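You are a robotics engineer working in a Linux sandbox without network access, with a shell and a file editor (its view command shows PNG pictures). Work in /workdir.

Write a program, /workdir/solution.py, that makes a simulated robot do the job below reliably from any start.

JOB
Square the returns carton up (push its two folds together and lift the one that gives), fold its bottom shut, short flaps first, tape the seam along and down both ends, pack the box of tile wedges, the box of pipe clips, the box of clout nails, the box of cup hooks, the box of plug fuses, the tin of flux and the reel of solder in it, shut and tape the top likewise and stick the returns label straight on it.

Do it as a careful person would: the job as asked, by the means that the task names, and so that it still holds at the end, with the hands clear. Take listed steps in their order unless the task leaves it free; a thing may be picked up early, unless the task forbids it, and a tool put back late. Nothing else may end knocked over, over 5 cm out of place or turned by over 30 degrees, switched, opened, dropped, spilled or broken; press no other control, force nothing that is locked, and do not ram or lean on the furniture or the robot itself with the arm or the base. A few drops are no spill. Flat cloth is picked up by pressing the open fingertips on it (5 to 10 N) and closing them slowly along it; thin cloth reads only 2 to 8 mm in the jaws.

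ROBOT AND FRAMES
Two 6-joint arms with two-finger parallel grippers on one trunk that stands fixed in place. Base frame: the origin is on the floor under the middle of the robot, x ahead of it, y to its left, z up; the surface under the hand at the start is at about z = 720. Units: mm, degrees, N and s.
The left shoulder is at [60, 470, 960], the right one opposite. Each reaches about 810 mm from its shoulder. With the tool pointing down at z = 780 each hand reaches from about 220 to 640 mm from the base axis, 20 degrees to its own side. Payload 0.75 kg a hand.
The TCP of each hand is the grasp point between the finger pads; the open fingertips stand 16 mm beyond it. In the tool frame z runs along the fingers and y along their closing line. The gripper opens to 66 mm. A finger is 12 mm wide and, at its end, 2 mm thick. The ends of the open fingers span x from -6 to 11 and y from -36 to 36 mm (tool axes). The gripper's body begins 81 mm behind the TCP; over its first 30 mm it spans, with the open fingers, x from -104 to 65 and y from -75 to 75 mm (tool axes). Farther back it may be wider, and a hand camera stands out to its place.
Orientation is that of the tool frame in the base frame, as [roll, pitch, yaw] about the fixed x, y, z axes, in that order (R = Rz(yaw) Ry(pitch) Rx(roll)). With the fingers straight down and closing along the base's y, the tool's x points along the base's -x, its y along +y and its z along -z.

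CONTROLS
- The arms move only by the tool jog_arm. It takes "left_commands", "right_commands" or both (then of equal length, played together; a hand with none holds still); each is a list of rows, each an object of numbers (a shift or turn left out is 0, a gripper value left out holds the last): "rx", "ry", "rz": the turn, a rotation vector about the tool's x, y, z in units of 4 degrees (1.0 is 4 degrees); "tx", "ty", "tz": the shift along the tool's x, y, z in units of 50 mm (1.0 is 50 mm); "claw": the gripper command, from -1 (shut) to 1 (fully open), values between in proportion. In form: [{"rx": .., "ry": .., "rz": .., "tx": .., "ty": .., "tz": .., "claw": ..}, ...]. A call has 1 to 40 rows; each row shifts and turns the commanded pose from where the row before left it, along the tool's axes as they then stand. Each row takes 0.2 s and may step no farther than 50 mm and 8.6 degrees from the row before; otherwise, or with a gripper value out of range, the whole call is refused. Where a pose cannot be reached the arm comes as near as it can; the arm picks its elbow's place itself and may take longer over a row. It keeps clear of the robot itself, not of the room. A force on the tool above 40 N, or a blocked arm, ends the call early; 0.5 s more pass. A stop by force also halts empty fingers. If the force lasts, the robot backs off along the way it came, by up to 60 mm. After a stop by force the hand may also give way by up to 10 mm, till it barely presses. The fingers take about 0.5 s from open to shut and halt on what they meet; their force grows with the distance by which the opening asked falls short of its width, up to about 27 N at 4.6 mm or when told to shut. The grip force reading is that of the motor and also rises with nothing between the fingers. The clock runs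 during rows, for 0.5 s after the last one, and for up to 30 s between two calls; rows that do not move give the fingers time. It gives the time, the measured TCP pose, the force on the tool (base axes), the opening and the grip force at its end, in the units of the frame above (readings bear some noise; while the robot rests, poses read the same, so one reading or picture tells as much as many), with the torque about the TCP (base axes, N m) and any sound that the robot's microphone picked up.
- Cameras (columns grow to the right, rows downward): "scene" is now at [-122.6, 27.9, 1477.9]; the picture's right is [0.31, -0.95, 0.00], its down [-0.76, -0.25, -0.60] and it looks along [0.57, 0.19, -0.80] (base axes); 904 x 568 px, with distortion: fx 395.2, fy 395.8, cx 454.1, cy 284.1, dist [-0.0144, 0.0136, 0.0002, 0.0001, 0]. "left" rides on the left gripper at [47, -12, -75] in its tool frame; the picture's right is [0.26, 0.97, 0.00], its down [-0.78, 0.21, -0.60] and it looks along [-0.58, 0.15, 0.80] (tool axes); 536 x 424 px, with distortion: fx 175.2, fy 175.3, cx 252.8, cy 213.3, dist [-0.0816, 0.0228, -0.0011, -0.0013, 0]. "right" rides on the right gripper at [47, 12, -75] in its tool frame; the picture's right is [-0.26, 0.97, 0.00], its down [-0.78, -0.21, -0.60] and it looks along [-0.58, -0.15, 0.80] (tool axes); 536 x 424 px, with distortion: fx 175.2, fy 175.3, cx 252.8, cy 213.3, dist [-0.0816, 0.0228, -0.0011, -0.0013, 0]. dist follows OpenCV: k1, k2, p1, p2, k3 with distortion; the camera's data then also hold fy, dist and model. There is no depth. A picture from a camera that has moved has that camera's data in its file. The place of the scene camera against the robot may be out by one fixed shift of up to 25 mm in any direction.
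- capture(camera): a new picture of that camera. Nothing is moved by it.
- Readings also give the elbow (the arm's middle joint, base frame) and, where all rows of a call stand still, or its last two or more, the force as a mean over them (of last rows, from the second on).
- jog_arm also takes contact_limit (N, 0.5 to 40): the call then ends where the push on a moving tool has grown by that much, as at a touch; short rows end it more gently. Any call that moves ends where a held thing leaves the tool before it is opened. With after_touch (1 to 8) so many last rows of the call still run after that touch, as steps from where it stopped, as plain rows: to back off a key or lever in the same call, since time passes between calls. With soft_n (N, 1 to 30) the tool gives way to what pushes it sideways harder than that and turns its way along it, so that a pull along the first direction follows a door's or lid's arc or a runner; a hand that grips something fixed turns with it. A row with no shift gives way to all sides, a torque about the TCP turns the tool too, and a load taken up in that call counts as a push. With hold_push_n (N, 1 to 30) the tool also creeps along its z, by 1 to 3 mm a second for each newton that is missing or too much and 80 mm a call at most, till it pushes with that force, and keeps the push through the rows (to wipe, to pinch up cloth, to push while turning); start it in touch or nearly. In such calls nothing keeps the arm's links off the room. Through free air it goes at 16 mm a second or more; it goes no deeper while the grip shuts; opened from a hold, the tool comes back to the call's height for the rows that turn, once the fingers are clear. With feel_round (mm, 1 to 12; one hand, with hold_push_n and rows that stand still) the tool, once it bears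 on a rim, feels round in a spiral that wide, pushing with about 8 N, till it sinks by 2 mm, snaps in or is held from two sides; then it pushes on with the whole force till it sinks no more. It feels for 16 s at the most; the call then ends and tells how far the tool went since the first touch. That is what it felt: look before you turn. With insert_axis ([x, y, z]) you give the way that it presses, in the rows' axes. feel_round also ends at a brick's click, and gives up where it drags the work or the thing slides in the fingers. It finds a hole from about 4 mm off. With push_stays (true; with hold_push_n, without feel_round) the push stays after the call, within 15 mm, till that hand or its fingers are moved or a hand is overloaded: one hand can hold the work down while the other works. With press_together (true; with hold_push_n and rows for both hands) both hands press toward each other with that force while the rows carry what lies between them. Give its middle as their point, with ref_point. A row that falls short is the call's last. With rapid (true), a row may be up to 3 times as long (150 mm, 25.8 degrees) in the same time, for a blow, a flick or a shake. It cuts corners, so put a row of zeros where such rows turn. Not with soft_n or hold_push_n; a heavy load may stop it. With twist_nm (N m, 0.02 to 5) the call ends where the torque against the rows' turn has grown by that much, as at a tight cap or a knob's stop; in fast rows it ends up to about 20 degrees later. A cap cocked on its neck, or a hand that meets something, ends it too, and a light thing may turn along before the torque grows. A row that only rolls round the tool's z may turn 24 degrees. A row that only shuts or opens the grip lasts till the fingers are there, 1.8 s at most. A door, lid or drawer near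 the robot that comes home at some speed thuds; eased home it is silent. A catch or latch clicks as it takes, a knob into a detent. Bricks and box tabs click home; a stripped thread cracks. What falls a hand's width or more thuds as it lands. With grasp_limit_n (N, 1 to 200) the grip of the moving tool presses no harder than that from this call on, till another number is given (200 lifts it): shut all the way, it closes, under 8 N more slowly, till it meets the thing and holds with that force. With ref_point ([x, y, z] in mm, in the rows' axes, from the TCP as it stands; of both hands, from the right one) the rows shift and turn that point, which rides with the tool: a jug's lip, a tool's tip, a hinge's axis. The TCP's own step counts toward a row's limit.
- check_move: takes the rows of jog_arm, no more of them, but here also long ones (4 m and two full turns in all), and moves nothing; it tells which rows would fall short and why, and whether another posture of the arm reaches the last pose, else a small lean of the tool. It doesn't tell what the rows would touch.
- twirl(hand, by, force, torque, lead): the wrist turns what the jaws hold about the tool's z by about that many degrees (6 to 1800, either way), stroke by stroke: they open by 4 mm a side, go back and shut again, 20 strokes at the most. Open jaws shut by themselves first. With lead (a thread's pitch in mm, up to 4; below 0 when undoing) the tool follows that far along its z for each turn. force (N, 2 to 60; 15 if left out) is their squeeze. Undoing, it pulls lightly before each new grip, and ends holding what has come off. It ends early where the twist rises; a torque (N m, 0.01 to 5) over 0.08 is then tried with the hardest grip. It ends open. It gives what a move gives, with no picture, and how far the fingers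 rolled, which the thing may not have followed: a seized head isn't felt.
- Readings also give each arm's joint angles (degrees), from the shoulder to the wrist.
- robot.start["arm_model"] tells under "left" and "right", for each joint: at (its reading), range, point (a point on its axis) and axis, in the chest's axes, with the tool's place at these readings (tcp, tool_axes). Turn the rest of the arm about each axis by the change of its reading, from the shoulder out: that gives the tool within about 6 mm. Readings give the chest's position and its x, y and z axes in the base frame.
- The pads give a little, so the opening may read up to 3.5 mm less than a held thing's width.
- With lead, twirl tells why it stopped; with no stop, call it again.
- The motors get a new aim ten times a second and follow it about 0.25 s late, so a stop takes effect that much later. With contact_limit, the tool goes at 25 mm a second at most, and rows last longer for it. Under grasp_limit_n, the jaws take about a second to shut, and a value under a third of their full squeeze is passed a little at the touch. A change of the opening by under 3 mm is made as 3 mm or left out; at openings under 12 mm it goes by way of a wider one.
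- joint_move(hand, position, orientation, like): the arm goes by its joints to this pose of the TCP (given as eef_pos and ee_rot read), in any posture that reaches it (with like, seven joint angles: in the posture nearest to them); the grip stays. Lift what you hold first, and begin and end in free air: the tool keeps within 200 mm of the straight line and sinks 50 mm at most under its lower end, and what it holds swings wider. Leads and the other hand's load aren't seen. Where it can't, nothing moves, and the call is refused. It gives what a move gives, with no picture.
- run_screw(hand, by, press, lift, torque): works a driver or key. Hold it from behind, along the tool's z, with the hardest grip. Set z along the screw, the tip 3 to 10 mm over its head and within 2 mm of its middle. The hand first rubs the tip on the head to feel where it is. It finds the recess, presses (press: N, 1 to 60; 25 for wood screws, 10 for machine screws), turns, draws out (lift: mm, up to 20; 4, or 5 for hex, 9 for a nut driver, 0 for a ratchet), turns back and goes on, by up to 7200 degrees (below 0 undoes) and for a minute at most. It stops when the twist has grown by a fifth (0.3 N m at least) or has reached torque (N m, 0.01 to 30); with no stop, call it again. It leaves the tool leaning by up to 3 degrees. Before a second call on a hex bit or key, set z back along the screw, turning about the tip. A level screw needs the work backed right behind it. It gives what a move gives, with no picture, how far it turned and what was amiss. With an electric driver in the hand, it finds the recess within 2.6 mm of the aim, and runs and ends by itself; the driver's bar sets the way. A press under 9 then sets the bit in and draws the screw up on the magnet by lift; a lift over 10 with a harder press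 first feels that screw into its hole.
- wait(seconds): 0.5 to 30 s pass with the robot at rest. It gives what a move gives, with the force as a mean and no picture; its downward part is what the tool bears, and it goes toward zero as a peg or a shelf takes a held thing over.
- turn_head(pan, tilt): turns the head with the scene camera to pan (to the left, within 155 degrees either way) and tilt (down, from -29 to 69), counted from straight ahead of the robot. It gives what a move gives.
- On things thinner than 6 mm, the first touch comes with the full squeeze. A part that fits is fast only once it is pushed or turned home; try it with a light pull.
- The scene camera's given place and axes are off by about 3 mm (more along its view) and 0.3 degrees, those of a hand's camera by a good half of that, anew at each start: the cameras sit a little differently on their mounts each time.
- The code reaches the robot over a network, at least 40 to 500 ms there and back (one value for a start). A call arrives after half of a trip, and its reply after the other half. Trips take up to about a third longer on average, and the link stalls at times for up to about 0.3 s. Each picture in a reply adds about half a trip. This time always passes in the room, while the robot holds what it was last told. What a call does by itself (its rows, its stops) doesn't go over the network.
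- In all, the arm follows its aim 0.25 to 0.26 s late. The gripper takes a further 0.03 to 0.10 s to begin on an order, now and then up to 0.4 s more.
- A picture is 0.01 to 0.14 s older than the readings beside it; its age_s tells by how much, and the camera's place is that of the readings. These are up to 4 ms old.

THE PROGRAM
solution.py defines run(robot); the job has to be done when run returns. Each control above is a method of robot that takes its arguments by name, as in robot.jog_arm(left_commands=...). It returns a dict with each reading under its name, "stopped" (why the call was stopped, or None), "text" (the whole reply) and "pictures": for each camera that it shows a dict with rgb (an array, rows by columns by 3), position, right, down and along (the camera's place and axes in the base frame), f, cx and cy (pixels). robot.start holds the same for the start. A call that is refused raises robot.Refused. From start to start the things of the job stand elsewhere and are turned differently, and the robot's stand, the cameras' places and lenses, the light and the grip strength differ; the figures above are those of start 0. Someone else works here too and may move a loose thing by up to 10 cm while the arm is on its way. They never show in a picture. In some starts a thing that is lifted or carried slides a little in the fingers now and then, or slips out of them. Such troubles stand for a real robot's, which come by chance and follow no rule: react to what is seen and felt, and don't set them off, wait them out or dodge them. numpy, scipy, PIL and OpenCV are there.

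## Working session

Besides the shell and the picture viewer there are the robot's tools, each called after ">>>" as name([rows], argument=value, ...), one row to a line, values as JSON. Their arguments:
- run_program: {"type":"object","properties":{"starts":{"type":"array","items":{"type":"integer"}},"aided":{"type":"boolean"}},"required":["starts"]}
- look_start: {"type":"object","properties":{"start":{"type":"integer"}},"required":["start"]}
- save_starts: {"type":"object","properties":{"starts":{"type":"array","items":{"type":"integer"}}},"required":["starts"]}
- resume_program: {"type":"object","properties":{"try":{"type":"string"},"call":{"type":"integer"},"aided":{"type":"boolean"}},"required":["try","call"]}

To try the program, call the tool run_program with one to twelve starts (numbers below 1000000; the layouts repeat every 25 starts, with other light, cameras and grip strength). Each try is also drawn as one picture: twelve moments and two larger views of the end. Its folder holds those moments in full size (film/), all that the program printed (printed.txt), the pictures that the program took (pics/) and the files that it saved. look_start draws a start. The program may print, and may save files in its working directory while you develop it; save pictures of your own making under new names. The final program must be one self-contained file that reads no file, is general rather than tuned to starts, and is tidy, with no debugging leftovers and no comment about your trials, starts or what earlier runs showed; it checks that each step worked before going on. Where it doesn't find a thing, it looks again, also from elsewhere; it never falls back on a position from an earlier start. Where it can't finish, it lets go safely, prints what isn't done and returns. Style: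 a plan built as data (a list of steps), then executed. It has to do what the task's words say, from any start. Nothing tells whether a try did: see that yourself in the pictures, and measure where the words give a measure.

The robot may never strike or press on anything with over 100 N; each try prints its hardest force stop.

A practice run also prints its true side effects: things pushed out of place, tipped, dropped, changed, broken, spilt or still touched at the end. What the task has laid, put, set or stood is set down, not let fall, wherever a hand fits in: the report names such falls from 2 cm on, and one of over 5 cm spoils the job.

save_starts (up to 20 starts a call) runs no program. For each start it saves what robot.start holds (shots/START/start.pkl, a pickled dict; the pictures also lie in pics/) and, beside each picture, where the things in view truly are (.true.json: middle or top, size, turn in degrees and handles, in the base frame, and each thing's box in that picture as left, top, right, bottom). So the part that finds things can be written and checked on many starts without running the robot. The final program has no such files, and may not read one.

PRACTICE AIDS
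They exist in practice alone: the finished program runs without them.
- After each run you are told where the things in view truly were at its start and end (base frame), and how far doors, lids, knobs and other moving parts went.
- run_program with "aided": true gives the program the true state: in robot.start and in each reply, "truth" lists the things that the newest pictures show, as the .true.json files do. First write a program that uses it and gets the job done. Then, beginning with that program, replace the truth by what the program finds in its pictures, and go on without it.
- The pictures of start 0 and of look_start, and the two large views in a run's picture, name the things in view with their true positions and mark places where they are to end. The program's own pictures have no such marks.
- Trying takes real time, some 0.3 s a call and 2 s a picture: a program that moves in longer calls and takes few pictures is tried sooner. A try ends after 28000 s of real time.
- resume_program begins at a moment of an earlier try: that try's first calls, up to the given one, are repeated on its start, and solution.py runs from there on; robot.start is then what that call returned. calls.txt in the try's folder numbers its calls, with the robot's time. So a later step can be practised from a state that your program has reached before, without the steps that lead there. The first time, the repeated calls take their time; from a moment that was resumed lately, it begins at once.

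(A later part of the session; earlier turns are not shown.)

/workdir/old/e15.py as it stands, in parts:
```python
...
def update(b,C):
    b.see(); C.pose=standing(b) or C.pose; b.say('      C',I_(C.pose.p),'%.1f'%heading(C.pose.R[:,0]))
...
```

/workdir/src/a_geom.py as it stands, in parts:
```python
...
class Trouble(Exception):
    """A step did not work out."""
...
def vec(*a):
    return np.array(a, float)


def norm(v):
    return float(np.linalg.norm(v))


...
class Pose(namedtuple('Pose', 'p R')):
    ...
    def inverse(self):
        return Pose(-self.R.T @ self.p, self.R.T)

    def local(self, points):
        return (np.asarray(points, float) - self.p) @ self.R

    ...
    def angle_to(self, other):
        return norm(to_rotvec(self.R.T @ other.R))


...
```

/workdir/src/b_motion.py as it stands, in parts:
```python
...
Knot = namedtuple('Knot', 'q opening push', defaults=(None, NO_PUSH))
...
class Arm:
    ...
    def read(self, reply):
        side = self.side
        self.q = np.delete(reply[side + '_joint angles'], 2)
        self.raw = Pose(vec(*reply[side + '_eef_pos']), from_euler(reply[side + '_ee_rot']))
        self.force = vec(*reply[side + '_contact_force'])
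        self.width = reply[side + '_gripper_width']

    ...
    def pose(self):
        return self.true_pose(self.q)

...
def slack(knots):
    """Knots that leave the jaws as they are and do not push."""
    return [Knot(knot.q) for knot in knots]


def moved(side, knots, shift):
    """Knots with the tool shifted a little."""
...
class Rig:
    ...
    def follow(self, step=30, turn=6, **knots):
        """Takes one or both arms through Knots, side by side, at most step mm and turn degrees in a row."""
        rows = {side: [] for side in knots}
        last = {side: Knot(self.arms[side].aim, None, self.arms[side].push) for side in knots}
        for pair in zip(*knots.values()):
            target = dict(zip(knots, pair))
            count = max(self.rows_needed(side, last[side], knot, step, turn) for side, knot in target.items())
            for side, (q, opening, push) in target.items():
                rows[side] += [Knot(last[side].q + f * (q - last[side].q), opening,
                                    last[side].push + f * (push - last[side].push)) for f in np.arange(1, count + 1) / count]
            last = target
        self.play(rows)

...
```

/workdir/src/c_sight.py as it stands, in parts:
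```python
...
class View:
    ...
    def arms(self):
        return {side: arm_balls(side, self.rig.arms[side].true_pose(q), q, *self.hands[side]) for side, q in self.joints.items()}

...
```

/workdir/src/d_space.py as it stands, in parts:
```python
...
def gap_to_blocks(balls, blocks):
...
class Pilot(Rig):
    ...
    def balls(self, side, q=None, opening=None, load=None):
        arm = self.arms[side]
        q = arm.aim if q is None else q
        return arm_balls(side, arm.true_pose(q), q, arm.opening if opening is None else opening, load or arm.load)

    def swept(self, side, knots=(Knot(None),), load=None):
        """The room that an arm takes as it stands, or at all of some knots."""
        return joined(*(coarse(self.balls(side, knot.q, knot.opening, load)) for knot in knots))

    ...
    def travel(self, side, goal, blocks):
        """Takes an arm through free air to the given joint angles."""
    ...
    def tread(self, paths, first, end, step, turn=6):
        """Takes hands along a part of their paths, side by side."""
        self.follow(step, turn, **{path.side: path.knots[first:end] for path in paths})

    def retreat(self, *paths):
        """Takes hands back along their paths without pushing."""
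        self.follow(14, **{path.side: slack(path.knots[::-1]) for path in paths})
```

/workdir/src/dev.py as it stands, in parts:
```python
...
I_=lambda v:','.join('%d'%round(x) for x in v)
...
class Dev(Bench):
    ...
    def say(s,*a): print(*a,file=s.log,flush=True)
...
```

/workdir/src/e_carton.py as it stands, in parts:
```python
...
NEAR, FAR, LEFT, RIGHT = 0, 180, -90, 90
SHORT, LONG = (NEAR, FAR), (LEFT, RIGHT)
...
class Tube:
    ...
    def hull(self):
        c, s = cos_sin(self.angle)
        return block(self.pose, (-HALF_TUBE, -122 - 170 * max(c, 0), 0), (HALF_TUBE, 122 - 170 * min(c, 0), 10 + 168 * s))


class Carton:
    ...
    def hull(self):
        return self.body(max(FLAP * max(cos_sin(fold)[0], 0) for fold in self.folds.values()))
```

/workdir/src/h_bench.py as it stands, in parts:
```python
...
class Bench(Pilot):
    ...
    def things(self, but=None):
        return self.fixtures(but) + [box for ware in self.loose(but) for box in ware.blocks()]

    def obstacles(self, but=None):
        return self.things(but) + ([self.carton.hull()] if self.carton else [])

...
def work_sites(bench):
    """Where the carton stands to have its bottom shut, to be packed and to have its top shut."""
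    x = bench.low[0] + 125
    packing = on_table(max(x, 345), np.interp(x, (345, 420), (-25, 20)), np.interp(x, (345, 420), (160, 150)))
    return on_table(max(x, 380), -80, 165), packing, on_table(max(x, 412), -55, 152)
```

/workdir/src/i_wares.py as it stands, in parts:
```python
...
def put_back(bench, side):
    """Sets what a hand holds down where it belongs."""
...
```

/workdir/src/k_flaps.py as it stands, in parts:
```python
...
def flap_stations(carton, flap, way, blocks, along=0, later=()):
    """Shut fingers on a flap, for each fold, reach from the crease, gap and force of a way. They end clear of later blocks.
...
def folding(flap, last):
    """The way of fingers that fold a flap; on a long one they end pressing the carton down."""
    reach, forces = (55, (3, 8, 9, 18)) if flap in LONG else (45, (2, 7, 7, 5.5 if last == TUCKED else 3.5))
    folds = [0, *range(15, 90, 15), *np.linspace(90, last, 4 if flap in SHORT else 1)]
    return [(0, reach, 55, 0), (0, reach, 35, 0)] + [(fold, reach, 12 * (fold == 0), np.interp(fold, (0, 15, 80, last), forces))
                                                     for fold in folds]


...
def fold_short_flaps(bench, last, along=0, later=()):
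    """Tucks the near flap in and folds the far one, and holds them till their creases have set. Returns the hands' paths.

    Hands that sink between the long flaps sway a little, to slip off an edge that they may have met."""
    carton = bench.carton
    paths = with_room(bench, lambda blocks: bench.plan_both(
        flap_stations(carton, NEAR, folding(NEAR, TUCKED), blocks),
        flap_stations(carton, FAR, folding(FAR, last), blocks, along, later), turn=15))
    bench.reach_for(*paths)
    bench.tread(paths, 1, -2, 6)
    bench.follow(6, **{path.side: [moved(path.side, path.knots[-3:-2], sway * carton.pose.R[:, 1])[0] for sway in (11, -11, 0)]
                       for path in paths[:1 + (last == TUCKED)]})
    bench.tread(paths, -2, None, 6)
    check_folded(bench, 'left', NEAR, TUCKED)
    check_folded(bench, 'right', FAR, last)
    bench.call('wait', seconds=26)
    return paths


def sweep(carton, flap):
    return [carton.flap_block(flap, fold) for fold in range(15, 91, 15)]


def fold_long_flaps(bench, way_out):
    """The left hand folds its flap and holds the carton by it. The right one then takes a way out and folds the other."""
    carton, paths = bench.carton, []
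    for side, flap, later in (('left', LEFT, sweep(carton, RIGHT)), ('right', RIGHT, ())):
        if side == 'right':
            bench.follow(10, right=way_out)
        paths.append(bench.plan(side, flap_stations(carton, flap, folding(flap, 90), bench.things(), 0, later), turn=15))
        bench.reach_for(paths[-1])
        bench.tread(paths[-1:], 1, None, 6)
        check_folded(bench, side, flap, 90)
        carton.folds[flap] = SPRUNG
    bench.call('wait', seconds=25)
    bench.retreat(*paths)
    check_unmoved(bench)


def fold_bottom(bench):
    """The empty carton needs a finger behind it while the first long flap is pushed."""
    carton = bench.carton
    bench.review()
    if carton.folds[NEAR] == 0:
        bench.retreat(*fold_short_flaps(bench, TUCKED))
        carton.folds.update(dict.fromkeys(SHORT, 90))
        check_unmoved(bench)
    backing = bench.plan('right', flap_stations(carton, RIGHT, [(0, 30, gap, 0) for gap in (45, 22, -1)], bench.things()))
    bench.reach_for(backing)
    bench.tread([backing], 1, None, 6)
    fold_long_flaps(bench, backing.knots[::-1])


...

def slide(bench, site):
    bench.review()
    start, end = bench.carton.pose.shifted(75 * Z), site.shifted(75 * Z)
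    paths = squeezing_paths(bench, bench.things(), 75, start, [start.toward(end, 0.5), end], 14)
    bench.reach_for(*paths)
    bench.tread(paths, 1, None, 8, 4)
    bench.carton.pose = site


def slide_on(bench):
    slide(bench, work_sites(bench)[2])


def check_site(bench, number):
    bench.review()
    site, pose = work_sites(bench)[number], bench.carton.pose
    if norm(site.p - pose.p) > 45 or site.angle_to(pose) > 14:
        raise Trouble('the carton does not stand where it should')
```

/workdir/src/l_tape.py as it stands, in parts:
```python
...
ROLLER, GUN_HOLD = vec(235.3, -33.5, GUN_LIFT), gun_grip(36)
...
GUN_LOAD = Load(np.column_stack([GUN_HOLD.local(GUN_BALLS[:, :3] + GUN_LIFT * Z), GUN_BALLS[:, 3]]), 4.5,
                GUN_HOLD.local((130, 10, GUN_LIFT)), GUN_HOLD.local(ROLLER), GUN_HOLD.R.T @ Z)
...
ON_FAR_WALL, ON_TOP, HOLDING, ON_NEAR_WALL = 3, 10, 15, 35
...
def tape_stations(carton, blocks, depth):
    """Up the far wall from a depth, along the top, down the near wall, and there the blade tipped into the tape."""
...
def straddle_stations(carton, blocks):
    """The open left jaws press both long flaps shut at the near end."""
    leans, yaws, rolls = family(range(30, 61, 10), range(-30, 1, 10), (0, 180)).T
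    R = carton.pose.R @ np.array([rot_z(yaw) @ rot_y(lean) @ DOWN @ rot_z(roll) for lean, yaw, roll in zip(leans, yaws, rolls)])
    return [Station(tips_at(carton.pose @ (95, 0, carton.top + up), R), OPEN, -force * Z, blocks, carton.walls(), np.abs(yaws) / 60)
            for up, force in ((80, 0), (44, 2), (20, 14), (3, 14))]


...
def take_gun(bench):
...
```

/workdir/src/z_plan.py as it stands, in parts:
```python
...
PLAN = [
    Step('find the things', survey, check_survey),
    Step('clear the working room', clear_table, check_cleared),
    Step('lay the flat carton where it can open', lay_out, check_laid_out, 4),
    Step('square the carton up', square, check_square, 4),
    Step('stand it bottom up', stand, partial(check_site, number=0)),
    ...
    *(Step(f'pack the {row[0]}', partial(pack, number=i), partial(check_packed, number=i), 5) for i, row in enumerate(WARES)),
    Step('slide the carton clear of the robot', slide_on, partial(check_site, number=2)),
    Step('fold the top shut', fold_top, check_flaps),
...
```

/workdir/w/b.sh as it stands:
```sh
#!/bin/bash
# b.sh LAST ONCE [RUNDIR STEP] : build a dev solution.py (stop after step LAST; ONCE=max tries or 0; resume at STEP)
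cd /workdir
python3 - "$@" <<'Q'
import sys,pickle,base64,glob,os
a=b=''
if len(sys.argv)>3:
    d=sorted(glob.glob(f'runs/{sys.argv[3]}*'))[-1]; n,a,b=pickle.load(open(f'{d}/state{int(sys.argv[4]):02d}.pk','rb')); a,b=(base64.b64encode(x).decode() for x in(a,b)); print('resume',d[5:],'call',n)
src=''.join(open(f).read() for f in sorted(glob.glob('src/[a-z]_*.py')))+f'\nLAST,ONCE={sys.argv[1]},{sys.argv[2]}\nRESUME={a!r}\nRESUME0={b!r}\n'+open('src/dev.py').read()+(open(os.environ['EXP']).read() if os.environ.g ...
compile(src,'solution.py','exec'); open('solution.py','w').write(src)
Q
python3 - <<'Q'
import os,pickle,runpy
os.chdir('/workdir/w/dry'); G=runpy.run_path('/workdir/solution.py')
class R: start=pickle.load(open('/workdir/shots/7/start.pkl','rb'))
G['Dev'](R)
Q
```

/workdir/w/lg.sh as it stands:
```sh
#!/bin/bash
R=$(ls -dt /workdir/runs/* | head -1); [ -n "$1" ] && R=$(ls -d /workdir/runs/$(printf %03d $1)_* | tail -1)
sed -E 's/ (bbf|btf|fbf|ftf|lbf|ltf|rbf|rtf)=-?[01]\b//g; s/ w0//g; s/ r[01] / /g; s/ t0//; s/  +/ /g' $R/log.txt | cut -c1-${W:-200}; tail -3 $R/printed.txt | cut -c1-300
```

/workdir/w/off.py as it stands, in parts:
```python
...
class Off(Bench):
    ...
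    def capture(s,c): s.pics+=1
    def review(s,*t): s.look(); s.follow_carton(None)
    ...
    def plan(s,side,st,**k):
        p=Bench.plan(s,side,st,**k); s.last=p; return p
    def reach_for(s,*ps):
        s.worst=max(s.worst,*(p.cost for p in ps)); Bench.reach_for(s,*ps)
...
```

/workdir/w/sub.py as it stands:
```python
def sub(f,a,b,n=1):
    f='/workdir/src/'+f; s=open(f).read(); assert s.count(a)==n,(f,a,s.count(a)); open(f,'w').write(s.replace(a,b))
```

View /workdir/runs/073_start7/film.png

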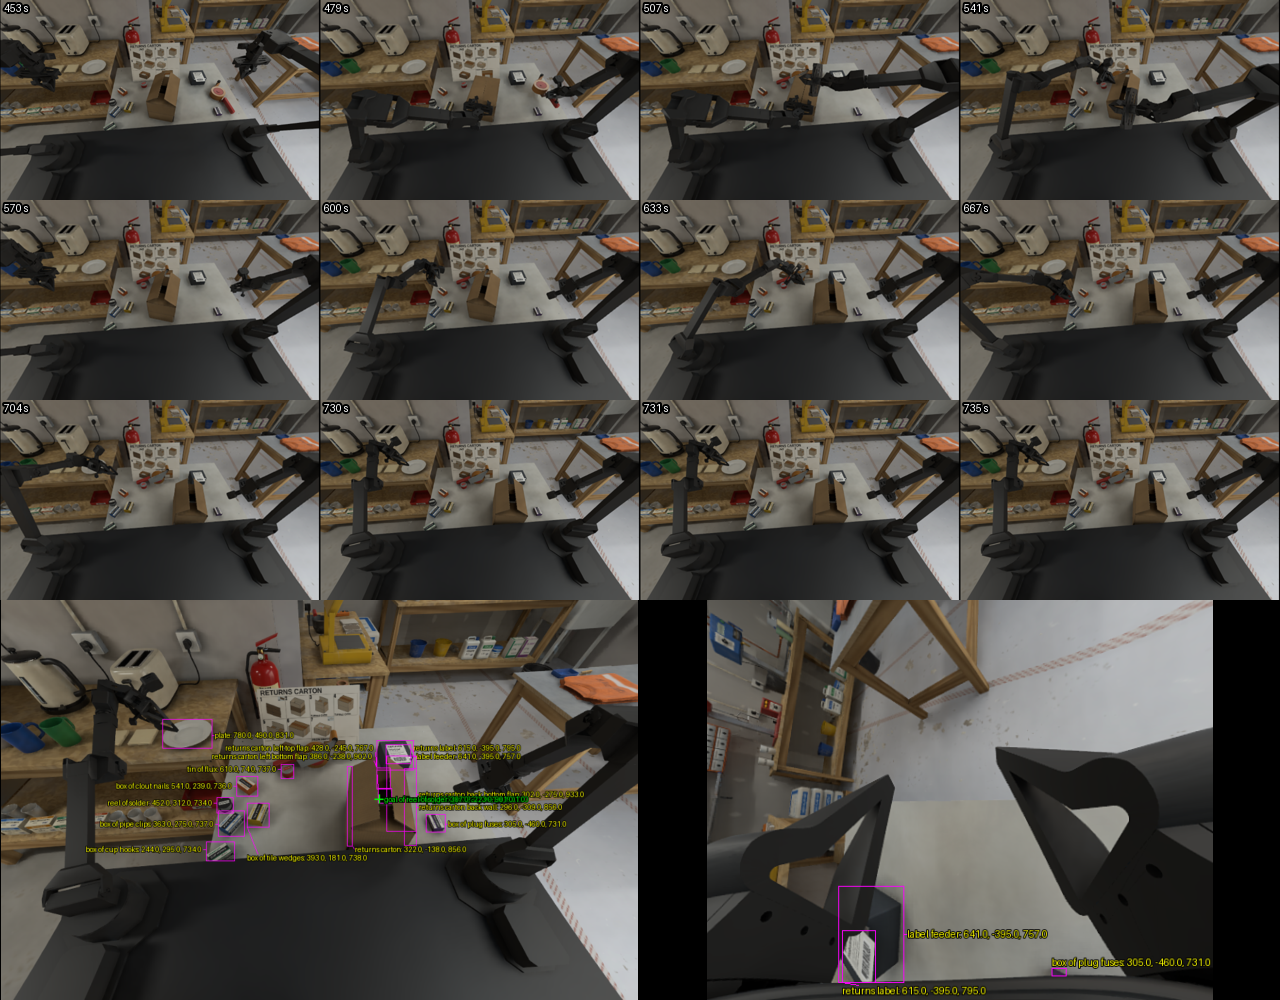

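```bash
cd /workdir; paste <(sed -n '143,186p' runs/072_start7/calls.txt) <(sed -n '143,186p' runs/073_start7/calls.txt) | cut -c1-150
```

```text
143 453.6 s capture	143 453.6 s capture
144 453.9 s capture	144 453.9 s capture
145 462.4 s jog_arm	145 462.4 s jog_arm
146 463.8 s jog_arm	146 463.8 s jog_arm
147 466.7 s jog_arm	147 466.7 s jog_arm
148 470.7 s jog_arm	148 470.7 s jog_arm
149 471.8 s jog_arm	149 471.8 s jog_arm
150 472.1 s capture	150 472.1 s capture
151 474.8 s jog_arm	151 474.8 s jog_arm
152 476.4 s jog_arm	152 476.4 s jog_arm
153 478.8 s jog_arm	153 478.8 s jog_arm
154 487.6 s jog_arm	154 487.6 s jog_arm
155 489.8 s jog_arm	155 490.3 s jog_arm
156 491.3 s jog_arm	156 491.8 s jog_arm
157 500.1 s jog_arm	157 500.6 s jog_arm
158 506.5 s jog_arm	158 507.0 s jog_arm
159 507.8 s jog_arm	159 508.4 s jog_arm
160 508.9 s jog_arm	160 509.5 s jog_arm
161 510.5 s jog_arm	161 511.1 s jog_arm
162 517.7 s jog_arm	162 518.3 s jog_arm
163 520.0 s jog_arm	163 520.6 s jog_arm
164 528.8 s jog_arm	164 529.4 s jog_arm
165 531.1 s jog_arm	165 531.7 s jog_arm
166 539.9 s jog_arm	166 540.5 s jog_arm
167 543.7 s jog_arm	167 544.3 s jog_arm
168 545.8 s jog_arm	168 546.4 s jog_arm
169 550.2 s jog_arm	169 550.8 s jog_arm
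170 559.1 s jog_arm	170 559.8 s jog_arm
171 562.9 s jog_arm	171 563.5 s jog_arm
172 563.8 s jog_arm	172 564.5 s jog_arm
173 565.0 s jog_arm	173 565.8 s jog_arm
174 567.4 s jog_arm	174 568.2 s jog_arm
175 571.4 s jog_arm	175 569.7 s jog_arm
176 571.6 s capture	176 570.0 s capture
177 572.2 s capture	177 570.5 s capture
178 577.2 s jog_arm	178 575.6 s jog_arm
179 578.6 s jog_arm	179 577.0 s jog_arm
180 584.0 s jog_arm	180 578.0 s jog_arm
181 585.1 s jog_arm	181 579.2 s jog_arm
182 594.1 s jog_arm	182 580.3 s jog_arm
183 602.8 s jog_arm	183 589.1 s jog_arm
184 605.8 s jog_arm	184 592.0 s jog_arm
185 611.6 s jog_arm	185 595.1 s jog_arm
186 618.9 s jog_arm	186 596.9 s jog_arm
```

```bash
cd /workdir; export OMP_NUM_THREADS=1 OPENBLAS_NUM_THREADS=1; cat > x/a.py <<'E'

def exp(b):
    carton=b.carton; b.review(b.gun); a=b.right
    run=b.plan('right',tape_stations(carton,b.things(b.gun),56),turn=11,beside=[None],load=GUN_LOAD)
    press=b.plan('left',straddle_stations(carton,b.things(b.gun)),beside=[None,None,None,b.swept('right',run.knots[:HOLDING],GUN_LOAD)])
    b.reach_for(press); b.tread([press],1,None,8); carton.folds.update(dict.fromkeys(LONG,90))
    take_gun(b); q0=a.aim
    def tell():
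        b.capture('scene'); t=b.T.get('red tape gun'); G=a.pose@GUN_HOLD.inverse()
        b.say('>>',t['seen']==b.n,I_(G.local(vec(*t['handles'][0]))),I_(G.local(vec(*t['centre']))),'w%.1f'%a.width,'gap %.0f'%gap_to_blocks(b.balls('right',a.q),[carton.hull()]))
    for i in range(6):
        b.reach_for(run); tell(); b.travel('right',q0,b.obstacles()); tell()
    put_back(b,'right'); b.retreat(press)
PLAN[6]=PLAN[6]._replace(act=exp,check=lambda b:0)
E
EXP=x/a.py w/b.sh 6 1 066 6
```

```text
resume 066_start7 call 143
```

>>> resume_program(try="066_start7", call=143, aided=true)

```text
start 7: the program ran to its end; ended at 625 s after 52 calls; force stops 0; side effects: none; picture: runs/074_start7/film.png
truly, at the start (base frame, mm): returns carton middle [390.0, -75.0, 722.0], turned -90.0 degrees; box of tile wedges middle [391.0, 173.0, 738.0], turned -16.0 degrees; returns carton inside top [345.0, -75.0, 808.0], turned -90.0 degrees; box of pipe clips middle [247.0, 144.0, 737.0], turned -10.0 degrees; box of clout nails middle [556.0, 247.0, 736.0], turned 45.0 degrees; box of cup hooks middle [244.0, 295.0, 734.0], turned -54.0 degrees; box of plug fuses middle [572.0, -89.0, 731.0], turned -177.0 degrees; tin of flux middle [621.0, 72.0, 737.0], turned -66.0 degrees; reel of solder middle [452.0, 312.0, 734.0], turned -78.0 degrees; returns label middle [615.0, -395.0, 795.0], turned -90.0 degrees; returns carton front bottom flap middle [296.0, -75.0, 722.0], turned to 0.0 degrees (shut 90.0, open 0.0); returns carton left bottom flap middle [300.0, -40.0, 729.0], turned to 0.0 degrees (shut 90.0, open 0.0); returns carton left wall middle [390.0, -40.0, 729.0], turned to 2.0 degrees (shut 90.0, open 0.0); returns carton back bottom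 flap middle [296.0, -245.0, 732.0], turned to 0.0 degrees (shut 90.0, open 0.0); returns carton back wall middle [390.0, -245.0, 732.0], turned to 178.0 degrees (shut 90.0, open 0.0); returns carton left top flap middle [480.0, -40.0, 729.0], turned to 0.0 degrees (shut 90.0, open 0.0)
truly, at the end (base frame, mm): returns carton middle [419.0, 5.0, 856.0], turned 163.0 degrees; box of tile wedges middle [393.0, 181.0, 738.0], turned -16.0 degrees; returns carton inside top [394.0, -78.0, 901.0], turned 163.0 degrees; box of pipe clips middle [363.0, 275.0, 737.0], turned -34.0 degrees; box of clout nails middle [556.0, 247.0, 736.0], turned 45.0 degrees; box of cup hooks middle [244.0, 295.0, 734.0], turned -54.0 degrees; box of plug fuses middle [305.0, -460.0, 731.0], turned -178.0 degrees; tin of flux middle [621.0, 72.0, 737.0], turned -66.0 degrees; reel of solder middle [452.0, 312.0, 734.0], turned -78.0 degrees; returns label middle [615.0, -395.0, 795.0], turned -90.0 degrees; returns carton right bottom flap middle [317.0, -56.0, 904.0], turned to 88.9 degrees (shut 90.0, open 0.0); red tape gun middle [428.0, -526.0, 749.0], turned 5.0 degrees; returns carton back bottom flap middle [376.0, -127.0, 933.0], turned to 53.4 degrees (shut 90.0, open 0.0); returns carton front bottom flap middle [409.0, -29.0, 933.0], turned to 53.4 degrees (shut 90.0, open 0.0); returns carton right wall middle [276.0, -43.0, 856.0], turned to 88.6 degrees (shut 90.0, open 0.0); returns carton back wall middle [366.0, -161.0, 856.0], turned to 91.4 degrees (shut 90.0, open 0.0)
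truly, parts that move: returns carton front bottom flap turns from 90 (shut) to 0 (open) degrees: 0 at the start, 0 to 90.3 on the way, 53.4 at the end; returns carton left bottom flap turns from 90 (shut) to 0 (open) degrees: 0 at the start, 0 to 91.9 on the way, 91.9 at the end; returns carton left wall turns from 90 (shut) to 0 (open) degrees: 2 at the start, 2 to 2 on the way, 2 at the end; returns carton back bottom flap turns from 90 (shut) to 0 (open) degrees: 0 at the start, 0 to 90.3 on the way, 53.4 at the end; returns carton back wall turns from 90 (shut) to 0 (open) degrees: 178 at the start, 91.3 to 178 on the way, 91.4 at the end; returns carton left top flap turns from 90 (shut) to 0 (open) degrees: 0 at the start, 0 to 0 on the way, 0 at the end; returns carton back top flap turns from 90 (shut) to 0 (open) degrees: 0.1 at the start, 0.1 to 0.1 on the way, 0.1 at the end; returns carton right bottom flap turns from 90 (shut) to 0 (open) degrees: 88.9 at the start, 88.9 to 90.1 on the way, 88.9 at the end
done
```

```bash
cd /workdir; w/lg.sh | grep '>>\|!!\|TROU\|hand sees\|SHORT'
```

```text
 hand sees tape gun q0.50 327,-548,5 -> 335,-548,6 err 3,0,1
>> True -6,3,25 87,20,26 w21.8 gap 27
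>> True -2,0,25 91,17,28 w21.8 gap 100
>> True -5,2,25 88,20,26 w21.8 gap 27
>> True -2,0,25 91,18,26 w21.8 gap 100
>> True -6,2,25 87,20,25 w21.8 gap 26
>> True -2,1,26 92,18,27 w21.8 gap 100
>> True -5,2,25 88,20,26 w21.8 gap 28
>> True -2,1,26 91,17,27 w21.8 gap 100
>> True -4,2,26 89,19,26 w21.8 gap 25
>> True 0,0,26 93,18,24 w21.8 gap 100
>> True 0,2,25 93,21,20 w21.8 gap 26
>> True 4,1,25 97,18,22 w21.8 gap 100
!! done
```

```bash
cd /workdir; export OMP_NUM_THREADS=1 OPENBLAS_NUM_THREADS=1; w/b.sh 20 2 066 6
```

```text
resume 066_start7 call 143
```

>>> resume_program(try="066_start7", call=143, aided=true)

```text
start 7: the program ran to its end; ended at 1014 s after 183 calls; force stops 1, the hardest at 43 N; side effects: none; picture: runs/075_start7/film.png
truly, at the start (base frame, mm): returns carton middle [390.0, -75.0, 722.0], turned -90.0 degrees; box of tile wedges middle [391.0, 173.0, 738.0], turned -16.0 degrees; returns carton inside top [345.0, -75.0, 808.0], turned -90.0 degrees; box of pipe clips middle [247.0, 144.0, 737.0], turned -10.0 degrees; box of clout nails middle [556.0, 247.0, 736.0], turned 45.0 degrees; box of cup hooks middle [244.0, 295.0, 734.0], turned -54.0 degrees; box of plug fuses middle [572.0, -89.0, 731.0], turned -177.0 degrees; tin of flux middle [621.0, 72.0, 737.0], turned -66.0 degrees; reel of solder middle [452.0, 312.0, 734.0], turned -78.0 degrees; returns label middle [615.0, -395.0, 795.0], turned -90.0 degrees; returns carton front bottom flap middle [296.0, -75.0, 722.0], turned to 0.0 degrees (shut 90.0, open 0.0); returns carton left bottom flap middle [300.0, -40.0, 729.0], turned to 0.0 degrees (shut 90.0, open 0.0); returns carton left wall middle [390.0, -40.0, 729.0], turned to 2.0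 degrees (shut 90.0, open 0.0); returns carton back bottom flap middle [296.0, -245.0, 732.0], turned to 0.0 degrees (shut 90.0, open 0.0); returns carton back wall middle [390.0, -245.0, 732.0], turned to 178.0 degrees (shut 90.0, open 0.0); returns carton left top flap middle [480.0, -40.0, 729.0], turned to 0.0 degrees (shut 90.0, open 0.0)
truly, at the end (base frame, mm): returns carton middle [396.0, -18.0, 773.0], turned -17.0 degrees; box of tile wedges middle [422.0, -162.0, 745.0], turned 164.0 degrees; box of pipe clips middle [446.0, -79.0, 744.0], turned -16.0 degrees; box of plug fuses middle [422.0, -144.0, 774.0], turned 163.0 degrees; tin of flux middle [363.0, -146.0, 774.0], turned -60.0 degrees; reel of solder middle [383.0, -72.0, 767.0], turned -77.0 degrees; returns label middle [615.0, -395.0, 795.0], turned -90.0 degrees; red tape gun middle [421.0, -522.0, 749.0], turned 5.0 degrees; returns carton back top flap middle [346.0, -194.0, 865.0], turned to -11.9 degrees (shut 90.0, open 0.0); returns carton back wall middle [348.0, -185.0, 772.0], turned to 91.3 degrees (shut 90.0, open 0.0); returns carton right top flap middle [447.0, -126.0, 822.0], turned to 86.3 degrees (shut 90.0, open 0.0)
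truly, parts that move: returns carton front bottom flap turns from 90 (shut) to 0 (open) degrees: 0 at the start, 0 to 90.3 on the way, 90 at the end; returns carton left bottom flap turns from 90 (shut) to 0 (open) degrees: 0 at the start, 0 to 91.9 on the way, 89.9 at the end; returns carton left wall turns from 90 (shut) to 0 (open) degrees: 2 at the start, 2 to 88.7 on the way, 88.7 at the end; returns carton back bottom flap turns from 90 (shut) to 0 (open) degrees: 0 at the start, 0 to 90.3 on the way, 89.9 at the end; returns carton back wall turns from 90 (shut) to 0 (open) degrees: 178 at the start, 91.3 to 178 on the way, 91.3 at the end; returns carton left top flap turns from 90 (shut) to 0 (open) degrees: 0 at the start, 0 to 146.5 on the way, 89.3 at the end; returns carton back top flap turns from 90 (shut) to 0 (open) degrees: 0.1 at the start, -31 to 0.8 on the way, -11.9 at the end; returns carton right bottom flap turns from 90 (shut) to 0 (open) degrees: 88.9 at the start, 88.9 to 90.7 on the way, 89.7 at the end
fold the top shut: stopped in row 27 (right hand): the force on the tool passed its limit at 43 N (the readings are from after the stop); the commanded pose is now the measured one
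fold the top shut: the left hand finds no room at [308. -54. 831.]
FAILED at 16
```

```bash
cd /workdir; w/lg.sh | grep '==\|!!\|TROU'; w/lg.sh | sed -n '/== 13/,$p' | grep -v 'travel\|feel_t\|back_out\|grip [LR]' | head -120
```

```text
== 6 tape the bottom n=143 t=453 cpu=0
== 7 turn the carton over n=176 t=572 cpu=3
== 8 pack the box of tile wedges n=187 t=619 cpu=5
== 9 pack the box of pipe clips n=200 t=661 cpu=6
== 10 pack the box of clout nails n=213 t=694 cpu=6
== 11 pack the box of cup hooks n=226 t=727 cpu=7
== 12 pack the box of plug fuses n=251 t=782 cpu=9
== 13 pack the tin of flux n=266 t=817 cpu=10
== 14 pack the reel of solder n=279 t=850 cpu=11
== 15 slide the carton clear of the robot n=292 t=880 cpu=12
== 16 fold the top shut n=301 t=909 cpu=13
 TROUBLE stopped in row 27 (right hand): the force on the tool passed its limit at 43 N (the readings are from after the stop); the commanded pose is now the m
!! fold the top shut: stopped in row 27 (right hand): the force on the tool passed its limit at 43 N (the readings are from after the stop); the commanded pose is now the measured one
!! fold the top shut: the left hand finds no room at [308. -54. 831.]
!! FAILED at 16
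== 13 pack the tin of flux n=266 t=817 cpu=10
 [267s] C 382,55,772 y-20 t90
 carton 350,-26,160 -> 350,-27,160 q0.86
 [270l]
 hand sees tin of flux q0.72 617,74,116 -> 619,74,113 err -2,2,0
271 convey L 608,79,748 e -4,0,0 F -5,3,2 w66
273 convey L 609,77,837 e -3,-2,-1 F 1,-1,-4 w49
275 convey L 331,-49,798 e -3,1,2 F 1,0,1 w49
277 convey L 327,-49,959 e -6,0,0 F 0,-1,-3 w60
 [279s] C 382,55,772 y-20 t90
 carton 350,-27,160 -> 349,-27,160 q0.87
== 14 pack the reel of solder n=279 t=850 cpu=11
 [280s] C 382,55,772 y-20 t90
 carton 349,-27,160 -> 349,-27,160 q0.87
 [283l]
 hand sees reel of solder q0.97 447,313,103 -> 448,314,101 err -4,2,0
284 convey L 442,314,747 e -4,0,2 F 0,0,2 w66
286 convey L 442,315,834 e -3,0,-1 F 0,0,-6 w48
288 convey L 353,2,790 e -3,2,1 F -2,5,3 w48
290 convey L 351,1,962 e -5,1,6 F -1,0,-1 w60
 [292s] C 382,55,772 y-20 t90
 carton 349,-27,160 -> 349,-27,160 q0.87
== 15 slide the carton clear of the robot n=292 t=880 cpu=12
 [293s] C 382,55,772 y-20 t90
 carton 349,-27,160 -> 349,-27,160 q0.87
298 slide L 475,68,800 e -2,1,0 F 0,0,1 w66 R 348,-177,802 e 2,1,4 F 1,1,0 w66
 [301s] C 445,26,772 y-27 t90 bw=91
 carton 412,-55,152 -> 406,-52,154 q0.87
== 16 fold the top shut n=301 t=909 cpu=13
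 [302s] C 445,26,772 y-27 t90 bw=91
 carton 406,-52,154 -> 405,-52,154 q0.86
307 fold_short_flaps L 332,-14,821 e -3,3,-5 F 1,0,6 R 455,-120,838 e -1,2,1 F -3,-1,4
308 fold_short_flaps L 331,-12,821 e -4,5,-5 r2 F -2,6,6
309 fold_short_flaps L 320,-10,798 e -4,2,-5 F 6,-7,0 R 458,-119,836 e -1,-2,2 F 3,2,3
311 fold_top L 241,29,882 e -1,1,2 F 2,-3,-1
313 fold_long_flaps L 440,-14,842 e 6,8,2 F 2,2,25
314 fold_long_flaps R 458,-136,879 e -1,0,1 F 5,4,-1
 TROUBLE stopped in row 27 (right hand): the force on the tool passed its limit at 43 N (the readings are from after the stop); the commanded pose is now the m
316 fold_long_flaps R 386,-77,886 e 0,0,0 F 0,-1,4
!! fold the top shut: stopped in row 27 (right hand): the force on the tool passed its limit at 43 N (the readings are from after the stop); the commanded pose is now the measured one
 [322s] C 396,-18,773 y-17 t90 btf=-12 bw=91 rtf=86
 carton 405,-52,154 -> 366,-106,161 q0.80
!! fold the top shut: the left hand finds no room at [308. -54. 831.]
!! FAILED at 16
fold the top shut: stopped in row 27 (right hand): the force on the tool passed its limit at 43 N (the readings are from after the stop); the commanded pose is now the measured one
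fold the top shut: the left hand finds no room at [308. -54. 831.]
FAILED at 16
```

```bash
cd /workdir; export OMP_NUM_THREADS=1 OPENBLAS_NUM_THREADS=1; python3 - <<'E'
exec(open('/workdir/w/sub.py').read())
sub('k_flaps.py','''    carton = bench.carton
    bench.review()
    near, far = fold_short_flaps(bench, 97, -35, sweep(carton, LEFT))
    bench.retreat(near)
    carton.folds.update(dict.fromkeys(SHORT, 90))
    fold_long_flaps(bench, [moved('right', slack(far.knots[-1:]), carton.pose.R @ shift)[0]
                            for shift in ((0, 0, 0), (0, 0, 25), (-10, 15, 45))])
''','''    carton, way_out = bench.carton, []
    keep_site(bench)
    if carton.folds[LEFT] == 0:
        near, far = fold_short_flaps(bench, 97, -35, sweep(carton, LEFT))
        bench.retreat(near)
        way_out = slack(far.knots[-1:])
        for shift in ((0, 0, 25), (-5, 10, 25), (-5, 10, 30), (0, 10, 30)):
            way_out += moved('right', way_out[-1:], carton.pose.R @ shift)
    fold_long_flaps(bench, way_out)
''')
sub('k_flaps.py','''        paths.append(bench.plan(side, flap_stations(carton, flap, folding(flap, 90), bench.things(), 0, later), turn=15))
''','''        carton.folds.update(dict.fromkeys(SHORT, 90))
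        paths.append(bench.plan(side, flap_stations(carton, flap, folding(flap, 90), bench.things(), 0, later), turn=15))
''')
sub('k_flaps.py','''def slide_on(bench):
    slide(bench, work_sites(bench)[2])


def check_site(bench, number):
    bench.review()
    site, pose = work_sites(bench)[number], bench.carton.pose
    if norm(site.p - pose.p) > 45 or site.angle_to(pose) > 14:
        raise Trouble('the carton does not stand where it should')
''','''def off_site(bench, number, leeway):
    site, pose = work_sites(bench)[number], bench.carton.pose
    return norm(site.p - pose.p) > leeway or site.angle_to(pose) > leeway / 3


def keep_site(bench, number=2):
    """Slides the upright carton to one of its sites, unless it stands there."""
    bench.review()
    if off_site(bench, number, 25):
        slide(bench, work_sites(bench)[number])
        bench.review()


def check_site(bench, number):
    bench.review()
    if off_site(bench, number, 45):
        raise Trouble('the carton does not stand where it should')
''')
sub('k_flaps.py','''def slide(bench, site):
    bench.review()
''','''def slide(bench, site):
''')
sub('z_plan.py',"slide_on,","keep_site,")
sub('b_motion.py','''        last = {side: Knot(self.arms[side].aim''','''        last = {side: Knot(self.arms[side].aim''')
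E
w/b.sh 20 2 075 16; cat src/m_label.py
```

```text
resume 075_start7 call 301


# ---------------------------------------------------------------- the label

LABEL_ROW = 44.0
LABEL_LOAD = Load(np.column_stack([family((-28, 0, 28), (-15, 15), (40, 75, 105)), np.full(18, 12)]), 0.05, TIP * Z, TIP * Z, None)
STUCK_LABEL = [Part('card', plate(134, 80, 0)), Part(None, plate(122, 82, 0)), Part('pale', plate(112, 74, 0)),
               Part(None, plate(96, 60, 0))]


def pinch_station(pose, point, tilt, opening, avoid=(), touch=()):
    """Jaws that close upward and point along a pose's x, down by a tilt; either finger may be on top."""
    R = np.array([frame(rot_y(tilt) @ X, x=s * Y) for s in (1, -1)])
    return Station(pose @ tips_at(point, R), opening, NO_PUSH, avoid, touch)


def peel_stations(bench):
    """In at the label's free end, and up and back with it."""
    pose, blocks = bench.label.pose.shifted((LABEL_LIFT + 4) * Z), bench.obstacles(bench.label)
    way = [(-100, 55, 24), (-97, 0, 24), (-67, 0, 24), (-43, 0, 24), (-43, 10, SHUT), (-43, 25, SHUT), (-53, 50, SHUT),
           (-63, 90, SHUT), (-93, 120, SHUT)]
    return [pinch_station(pose, (x, 0, z), 28, opening, blocks) for x, z, opening in way]


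def laying_stations(carton):
    """The label's hanging end touches down first; the rest is swung down after it, and the jaws draw off."""
    pose = carton.pose @ Pose(vec(0, LABEL_ROW, carton.top), rot_z(180))
    way = [(-27, 90, 20, SHUT), (-27, 60, 20, SHUT)]
    way += [(57 - 98 * cos_sin(angle)[0], 3 + 98 * cos_sin(angle)[1], tilt, SHUT)
            for angle, tilt in ((30, 20), (22, 20), (15, 22), (8, 25), (2, 28))]
    way += [(-41, 10, 28, 12), (-55, 10, 28, 12), (-75, 14, 28, 12), (-85, 40, 28, 12)]
    return [pinch_station(pose, (x, 0, z), tilt, opening, (), [carton.body()]) for x, z, tilt, opening in way]


def stick_label(bench):
    arm = bench.right
    bench.review(bench.label)
    lay = laying_stations(bench.carton)
    if arm.load is not LABEL_LOAD:
        pick = [(bench.rate('right', peel_stations(bench)) + bench.rate('right', lay)).argmin()]
        bench.reach_for(bench.plan('right', picked(peel_stations(bench), pick)))
        bench.check_from_hand(bench.label, 'right')
        peel = bench.plan('right', picked(peel_stations(bench), pick), stay=True)
        bench.tread([peel], 0, 2, 12)
        bench.tread([peel], 2, 4, 6)
        bench.grip(right=SHUT)
        bench.tread([peel], 4, None, 5)
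        arm.load = LABEL_LOAD
        arm.label_side = pick
    path = bench.plan('right', picked(lay, arm.label_side), load=NO_LOAD)
    bench.reach_for(path)
    arm.load = NO_LOAD
    bench.tread([path], 1, 7, 5)
    bench.grip(right=12)
    bench.tread([path], 7, None, 5)


def stuck_label(bench):
    """How a label on the carton's top suits a picture."""
    carton, view = bench.carton, bench.look()
    bench.follow_carton(view)
    spots = [carton.pose @ Pose(vec(x, LABEL_ROW - 4, carton.top), np.eye(3)) for x in (0, -30, 30)]
    return max((fit(lambda: STUCK_LABEL, [view], spot, slack=8) for spot in spots), key=lambda f: f.quality)


def check_label(bench):
    if stuck_label(bench).quality < 0:
        raise Trouble('no label shows on the carton')


def press_label(bench):
    """Dabs the label down; wiping would drag the carton."""
    label, carton = stuck_label(bench).pose, bench.carton
    R = np.array([carton.pose.R @ rot_z(yaw) @ rot_y(lean) @ DOWN for yaw, lean in family(range(0, 360, 30), (0, 10, 20))])
    spots = [(-44, 20), (-44, -20), (-8, -20), (-8, 20), (22, 20), (22, -20), (46, -20), (46, 20)]
    way = [(*spots[0], 45, 0)] + [(*spot, up, force) for spot in spots for up, force in ((14, 0), (2, 6), (14, 0))]
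    path = bench.plan('right', [Station(tips_at(label @ (x, y, up), R), SHUT, -force * Z, (), [carton.body()])
                                for x, y, up, force in way + [(*spots[-1], 45, 0)]])
    bench.reach_for(path)
    bench.tread([path], 1, None, 6)


def check_label_straight(bench):
    seen = stuck_label(bench)
    if seen.quality < 0 or abs(wrap(yaw_of(seen.pose) - yaw_of(bench.carton.pose), 180)) > 8:
        raise Trouble('the label does not lie straight on the carton')
```

>>> resume_program(try="075_start7", call=301, aided=true)

```text
start 7: the program ran to its end; ended at 1082 s after 47 calls; force stops 3, the hardest at 52 N; side effects: none; picture: runs/076_start7/film.png
truly, at the start (base frame, mm): returns carton middle [390.0, -75.0, 722.0], turned -90.0 degrees; box of tile wedges middle [391.0, 173.0, 738.0], turned -16.0 degrees; returns carton inside top [345.0, -75.0, 808.0], turned -90.0 degrees; box of pipe clips middle [247.0, 144.0, 737.0], turned -10.0 degrees; box of clout nails middle [556.0, 247.0, 736.0], turned 45.0 degrees; box of cup hooks middle [244.0, 295.0, 734.0], turned -54.0 degrees; box of plug fuses middle [572.0, -89.0, 731.0], turned -177.0 degrees; tin of flux middle [621.0, 72.0, 737.0], turned -66.0 degrees; reel of solder middle [452.0, 312.0, 734.0], turned -78.0 degrees; returns label middle [615.0, -395.0, 795.0], turned -90.0 degrees; returns carton front bottom flap middle [296.0, -75.0, 722.0], turned to 0.0 degrees (shut 90.0, open 0.0); returns carton left bottom flap middle [300.0, -40.0, 729.0], turned to 0.0 degrees (shut 90.0, open 0.0); returns carton left wall middle [390.0, -40.0, 729.0], turned to 2.0 degrees (shut 90.0, open 0.0); returns carton back bottom flap middle [296.0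, -245.0, 732.0], turned to 0.0 degrees (shut 90.0, open 0.0); returns carton back wall middle [390.0, -245.0, 732.0], turned to 178.0 degrees (shut 90.0, open 0.0); returns carton left top flap middle [480.0, -40.0, 729.0], turned to 0.0 degrees (shut 90.0, open 0.0)
truly, at the end (base frame, mm): returns carton middle [393.0, -38.0, 772.0], turned -3.0 degrees; box of tile wedges middle [460.0, -174.0, 745.0], turned -180.0 degrees; box of pipe clips middle [449.0, -87.0, 744.0], turned -3.0 degrees; box of clout nails middle [381.0, -162.0, 741.0], turned 0.0 degrees; box of cup hooks middle [429.0, 181.0, 734.0], turned -25.0 degrees; box of plug fuses middle [427.0, -98.0, 772.0], turned 171.0 degrees; tin of flux middle [621.0, 72.0, 737.0], turned -66.0 degrees; reel of solder middle [452.0, 312.0, 734.0], turned -78.0 degrees; returns label middle [615.0, -395.0, 795.0], turned -90.0 degrees; returns carton back top flap middle [388.0, -213.0, 866.0], turned to -1.1 degrees (shut 90.0, open 0.0); red tape gun middle [425.0, -523.0, 749.0], turned 5.0 degrees; returns carton back wall middle [388.0, -212.0, 772.0], turned to 91.2 degrees (shut 90.0, open 0.0); returns carton left top flap middle [312.0, -120.0, 822.0], turned to 85.9 degrees (shut 90.0, open 0.0); returns carton right top flap middle [475.0, -130.0, 840.0], turned to 60.4 degrees (shut 90.0, open 0.0)
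truly, parts that move: returns carton front bottom flap turns from 90 (shut) to 0 (open) degrees: 0 at the start, 0 to 90.3 on the way, 90 at the end; returns carton left bottom flap turns from 90 (shut) to 0 (open) degrees: 0 at the start, 0 to 91.9 on the way, 89.8 at the end; returns carton left wall turns from 90 (shut) to 0 (open) degrees: 2 at the start, 2 to 88.8 on the way, 88.8 at the end; returns carton back bottom flap turns from 90 (shut) to 0 (open) degrees: 0 at the start, 0 to 90.3 on the way, 90 at the end; returns carton back wall turns from 90 (shut) to 0 (open) degrees: 178 at the start, 91.2 to 178 on the way, 91.2 at the end; returns carton left top flap turns from 90 (shut) to 0 (open) degrees: 0 at the start, 0 to 142.1 on the way, 85.9 at the end; returns carton back top flap turns from 90 (shut) to 0 (open) degrees: 0.1 at the start, -1.1 to 2.6 on the way, -1.1 at the end; returns carton right bottom flap turns from 90 (shut) to 0 (open) degrees: 88.9 at the start, 88.9 to 90.6 on the way, 89.8 at the end
fold the top shut: an arm fell short at row 8 (row 8: joint 5 at its end (1 is at the shoulder); short by 36.0 mm and 6.0 degrees)
fold the top shut: stopped in row 24 (right hand): the force on the tool passed its limit at 47 N (the readings are from after the stop); the commanded pose is now the measured one
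FAILED at 16
```

```bash
cd /workdir; w/lg.sh | grep -v 'travel\|feel_t\|back_out\|grip [LR]' | head -120
```

```text
== 16 fold the top shut n=301 t=909 cpu=1
 [302s] C 381,66,772 y-19 t90
 carton 406,-52,154 -> 352,-16,161 q0.87
305 slide L 301,127,1051 e -176,59,251 r78 Q17,-39,7,-40,34,-27 F -4,4,-2 w66 R 345,-176,797 e -1,2,-1 F 1,1,0 w66
 TROUBLE an arm fell short at row 8 (row 8: joint 5 at its end (1 is at the shoulder); short by 36.0 mm and 6.0 degrees)
!! fold the top shut: an arm fell short at row 8 (row 8: joint 5 at its end (1 is at the shoulder); short by 36.0 mm and 6.0 degrees)
 TROUBLE an arm fell short at row 1 (row 1: joint 5 at its end (1 is at the shoulder); short by 22.0 mm and 6.0 degrees)
 TROUBLE an arm fell short at row 1 (row 1: joint 5 at its end (1 is at the shoulder); short by 20.0 mm and 6.0 degrees)
 TROUBLE an arm fell short at row 1 (row 1: joint 5 at its end (1 is at the shoulder); short by 16.0 mm and 6.0 degrees)
 [316s] C 382,74,772 y-18 t90 ftf=-4
 carton 412,-55,152 -> 355,-7,162 q0.88
319 slide L 479,67,800 e 2,0,-1 F -7,3,1 w66 R 344,-177,797 e -2,2,0 F 1,1,1 w66
 [322s] C 450,21,772 y-28 t90 bw=91
 carton 412,-55,152 -> 411,-55,152 q0.88
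327 fold_short_flaps L 340,-15,820 e -2,3,-6 F 1,-2,5 R 456,-125,833 e -4,2,-4 F 2,3,5
328 fold_short_flaps L 339,-13,819 e -3,5,-7 F -3,7,5
329 fold_short_flaps L 328,-11,800 e -3,2,-3 F 7,-7,0 R 459,-122,836 e -3,0,2 F 3,3,3
331 fold_top L 251,29,880 e 0,-1,0 F 2,-6,-2
333 fold_long_flaps L 442,-15,834 e 2,11,-6 F -6,11,26
334 fold_long_flaps R 453,-155,939 e -3,0,-3 F 2,2,-2
 TROUBLE stopped in row 24 (right hand): the force on the tool passed its limit at 47 N (the readings are from after the stop); the commanded pose is now the m
336 fold_long_flaps R 389,-91,893 e 0,0,0 F -2,-2,4
!! fold the top shut: stopped in row 24 (right hand): the force on the tool passed its limit at 47 N (the readings are from after the stop); the commanded pose is now the measured one
 TROUBLE an arm fell short at row 15 (row 15: the arm would meet the other arm; short by 4.0 mm and 3.0 degrees)
 TROUBLE an arm fell short at row 4 (row 4: the arm would meet the other arm; short by 6.0 mm and 3.0 degrees)
 TROUBLE an arm fell short at row 25 (row 25: the arm would meet the other arm; short by 6.0 mm and 0.0 degrees)
!! FAILED at 16
fold the top shut: an arm fell short at row 8 (row 8: joint 5 at its end (1 is at the shoulder); short by 36.0 mm and 6.0 degrees)
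fold the top shut: stopped in row 24 (right hand): the force on the tool passed its limit at 47 N (the readings are from after the stop); the commanded pose is now the measured one
FAILED at 16
```

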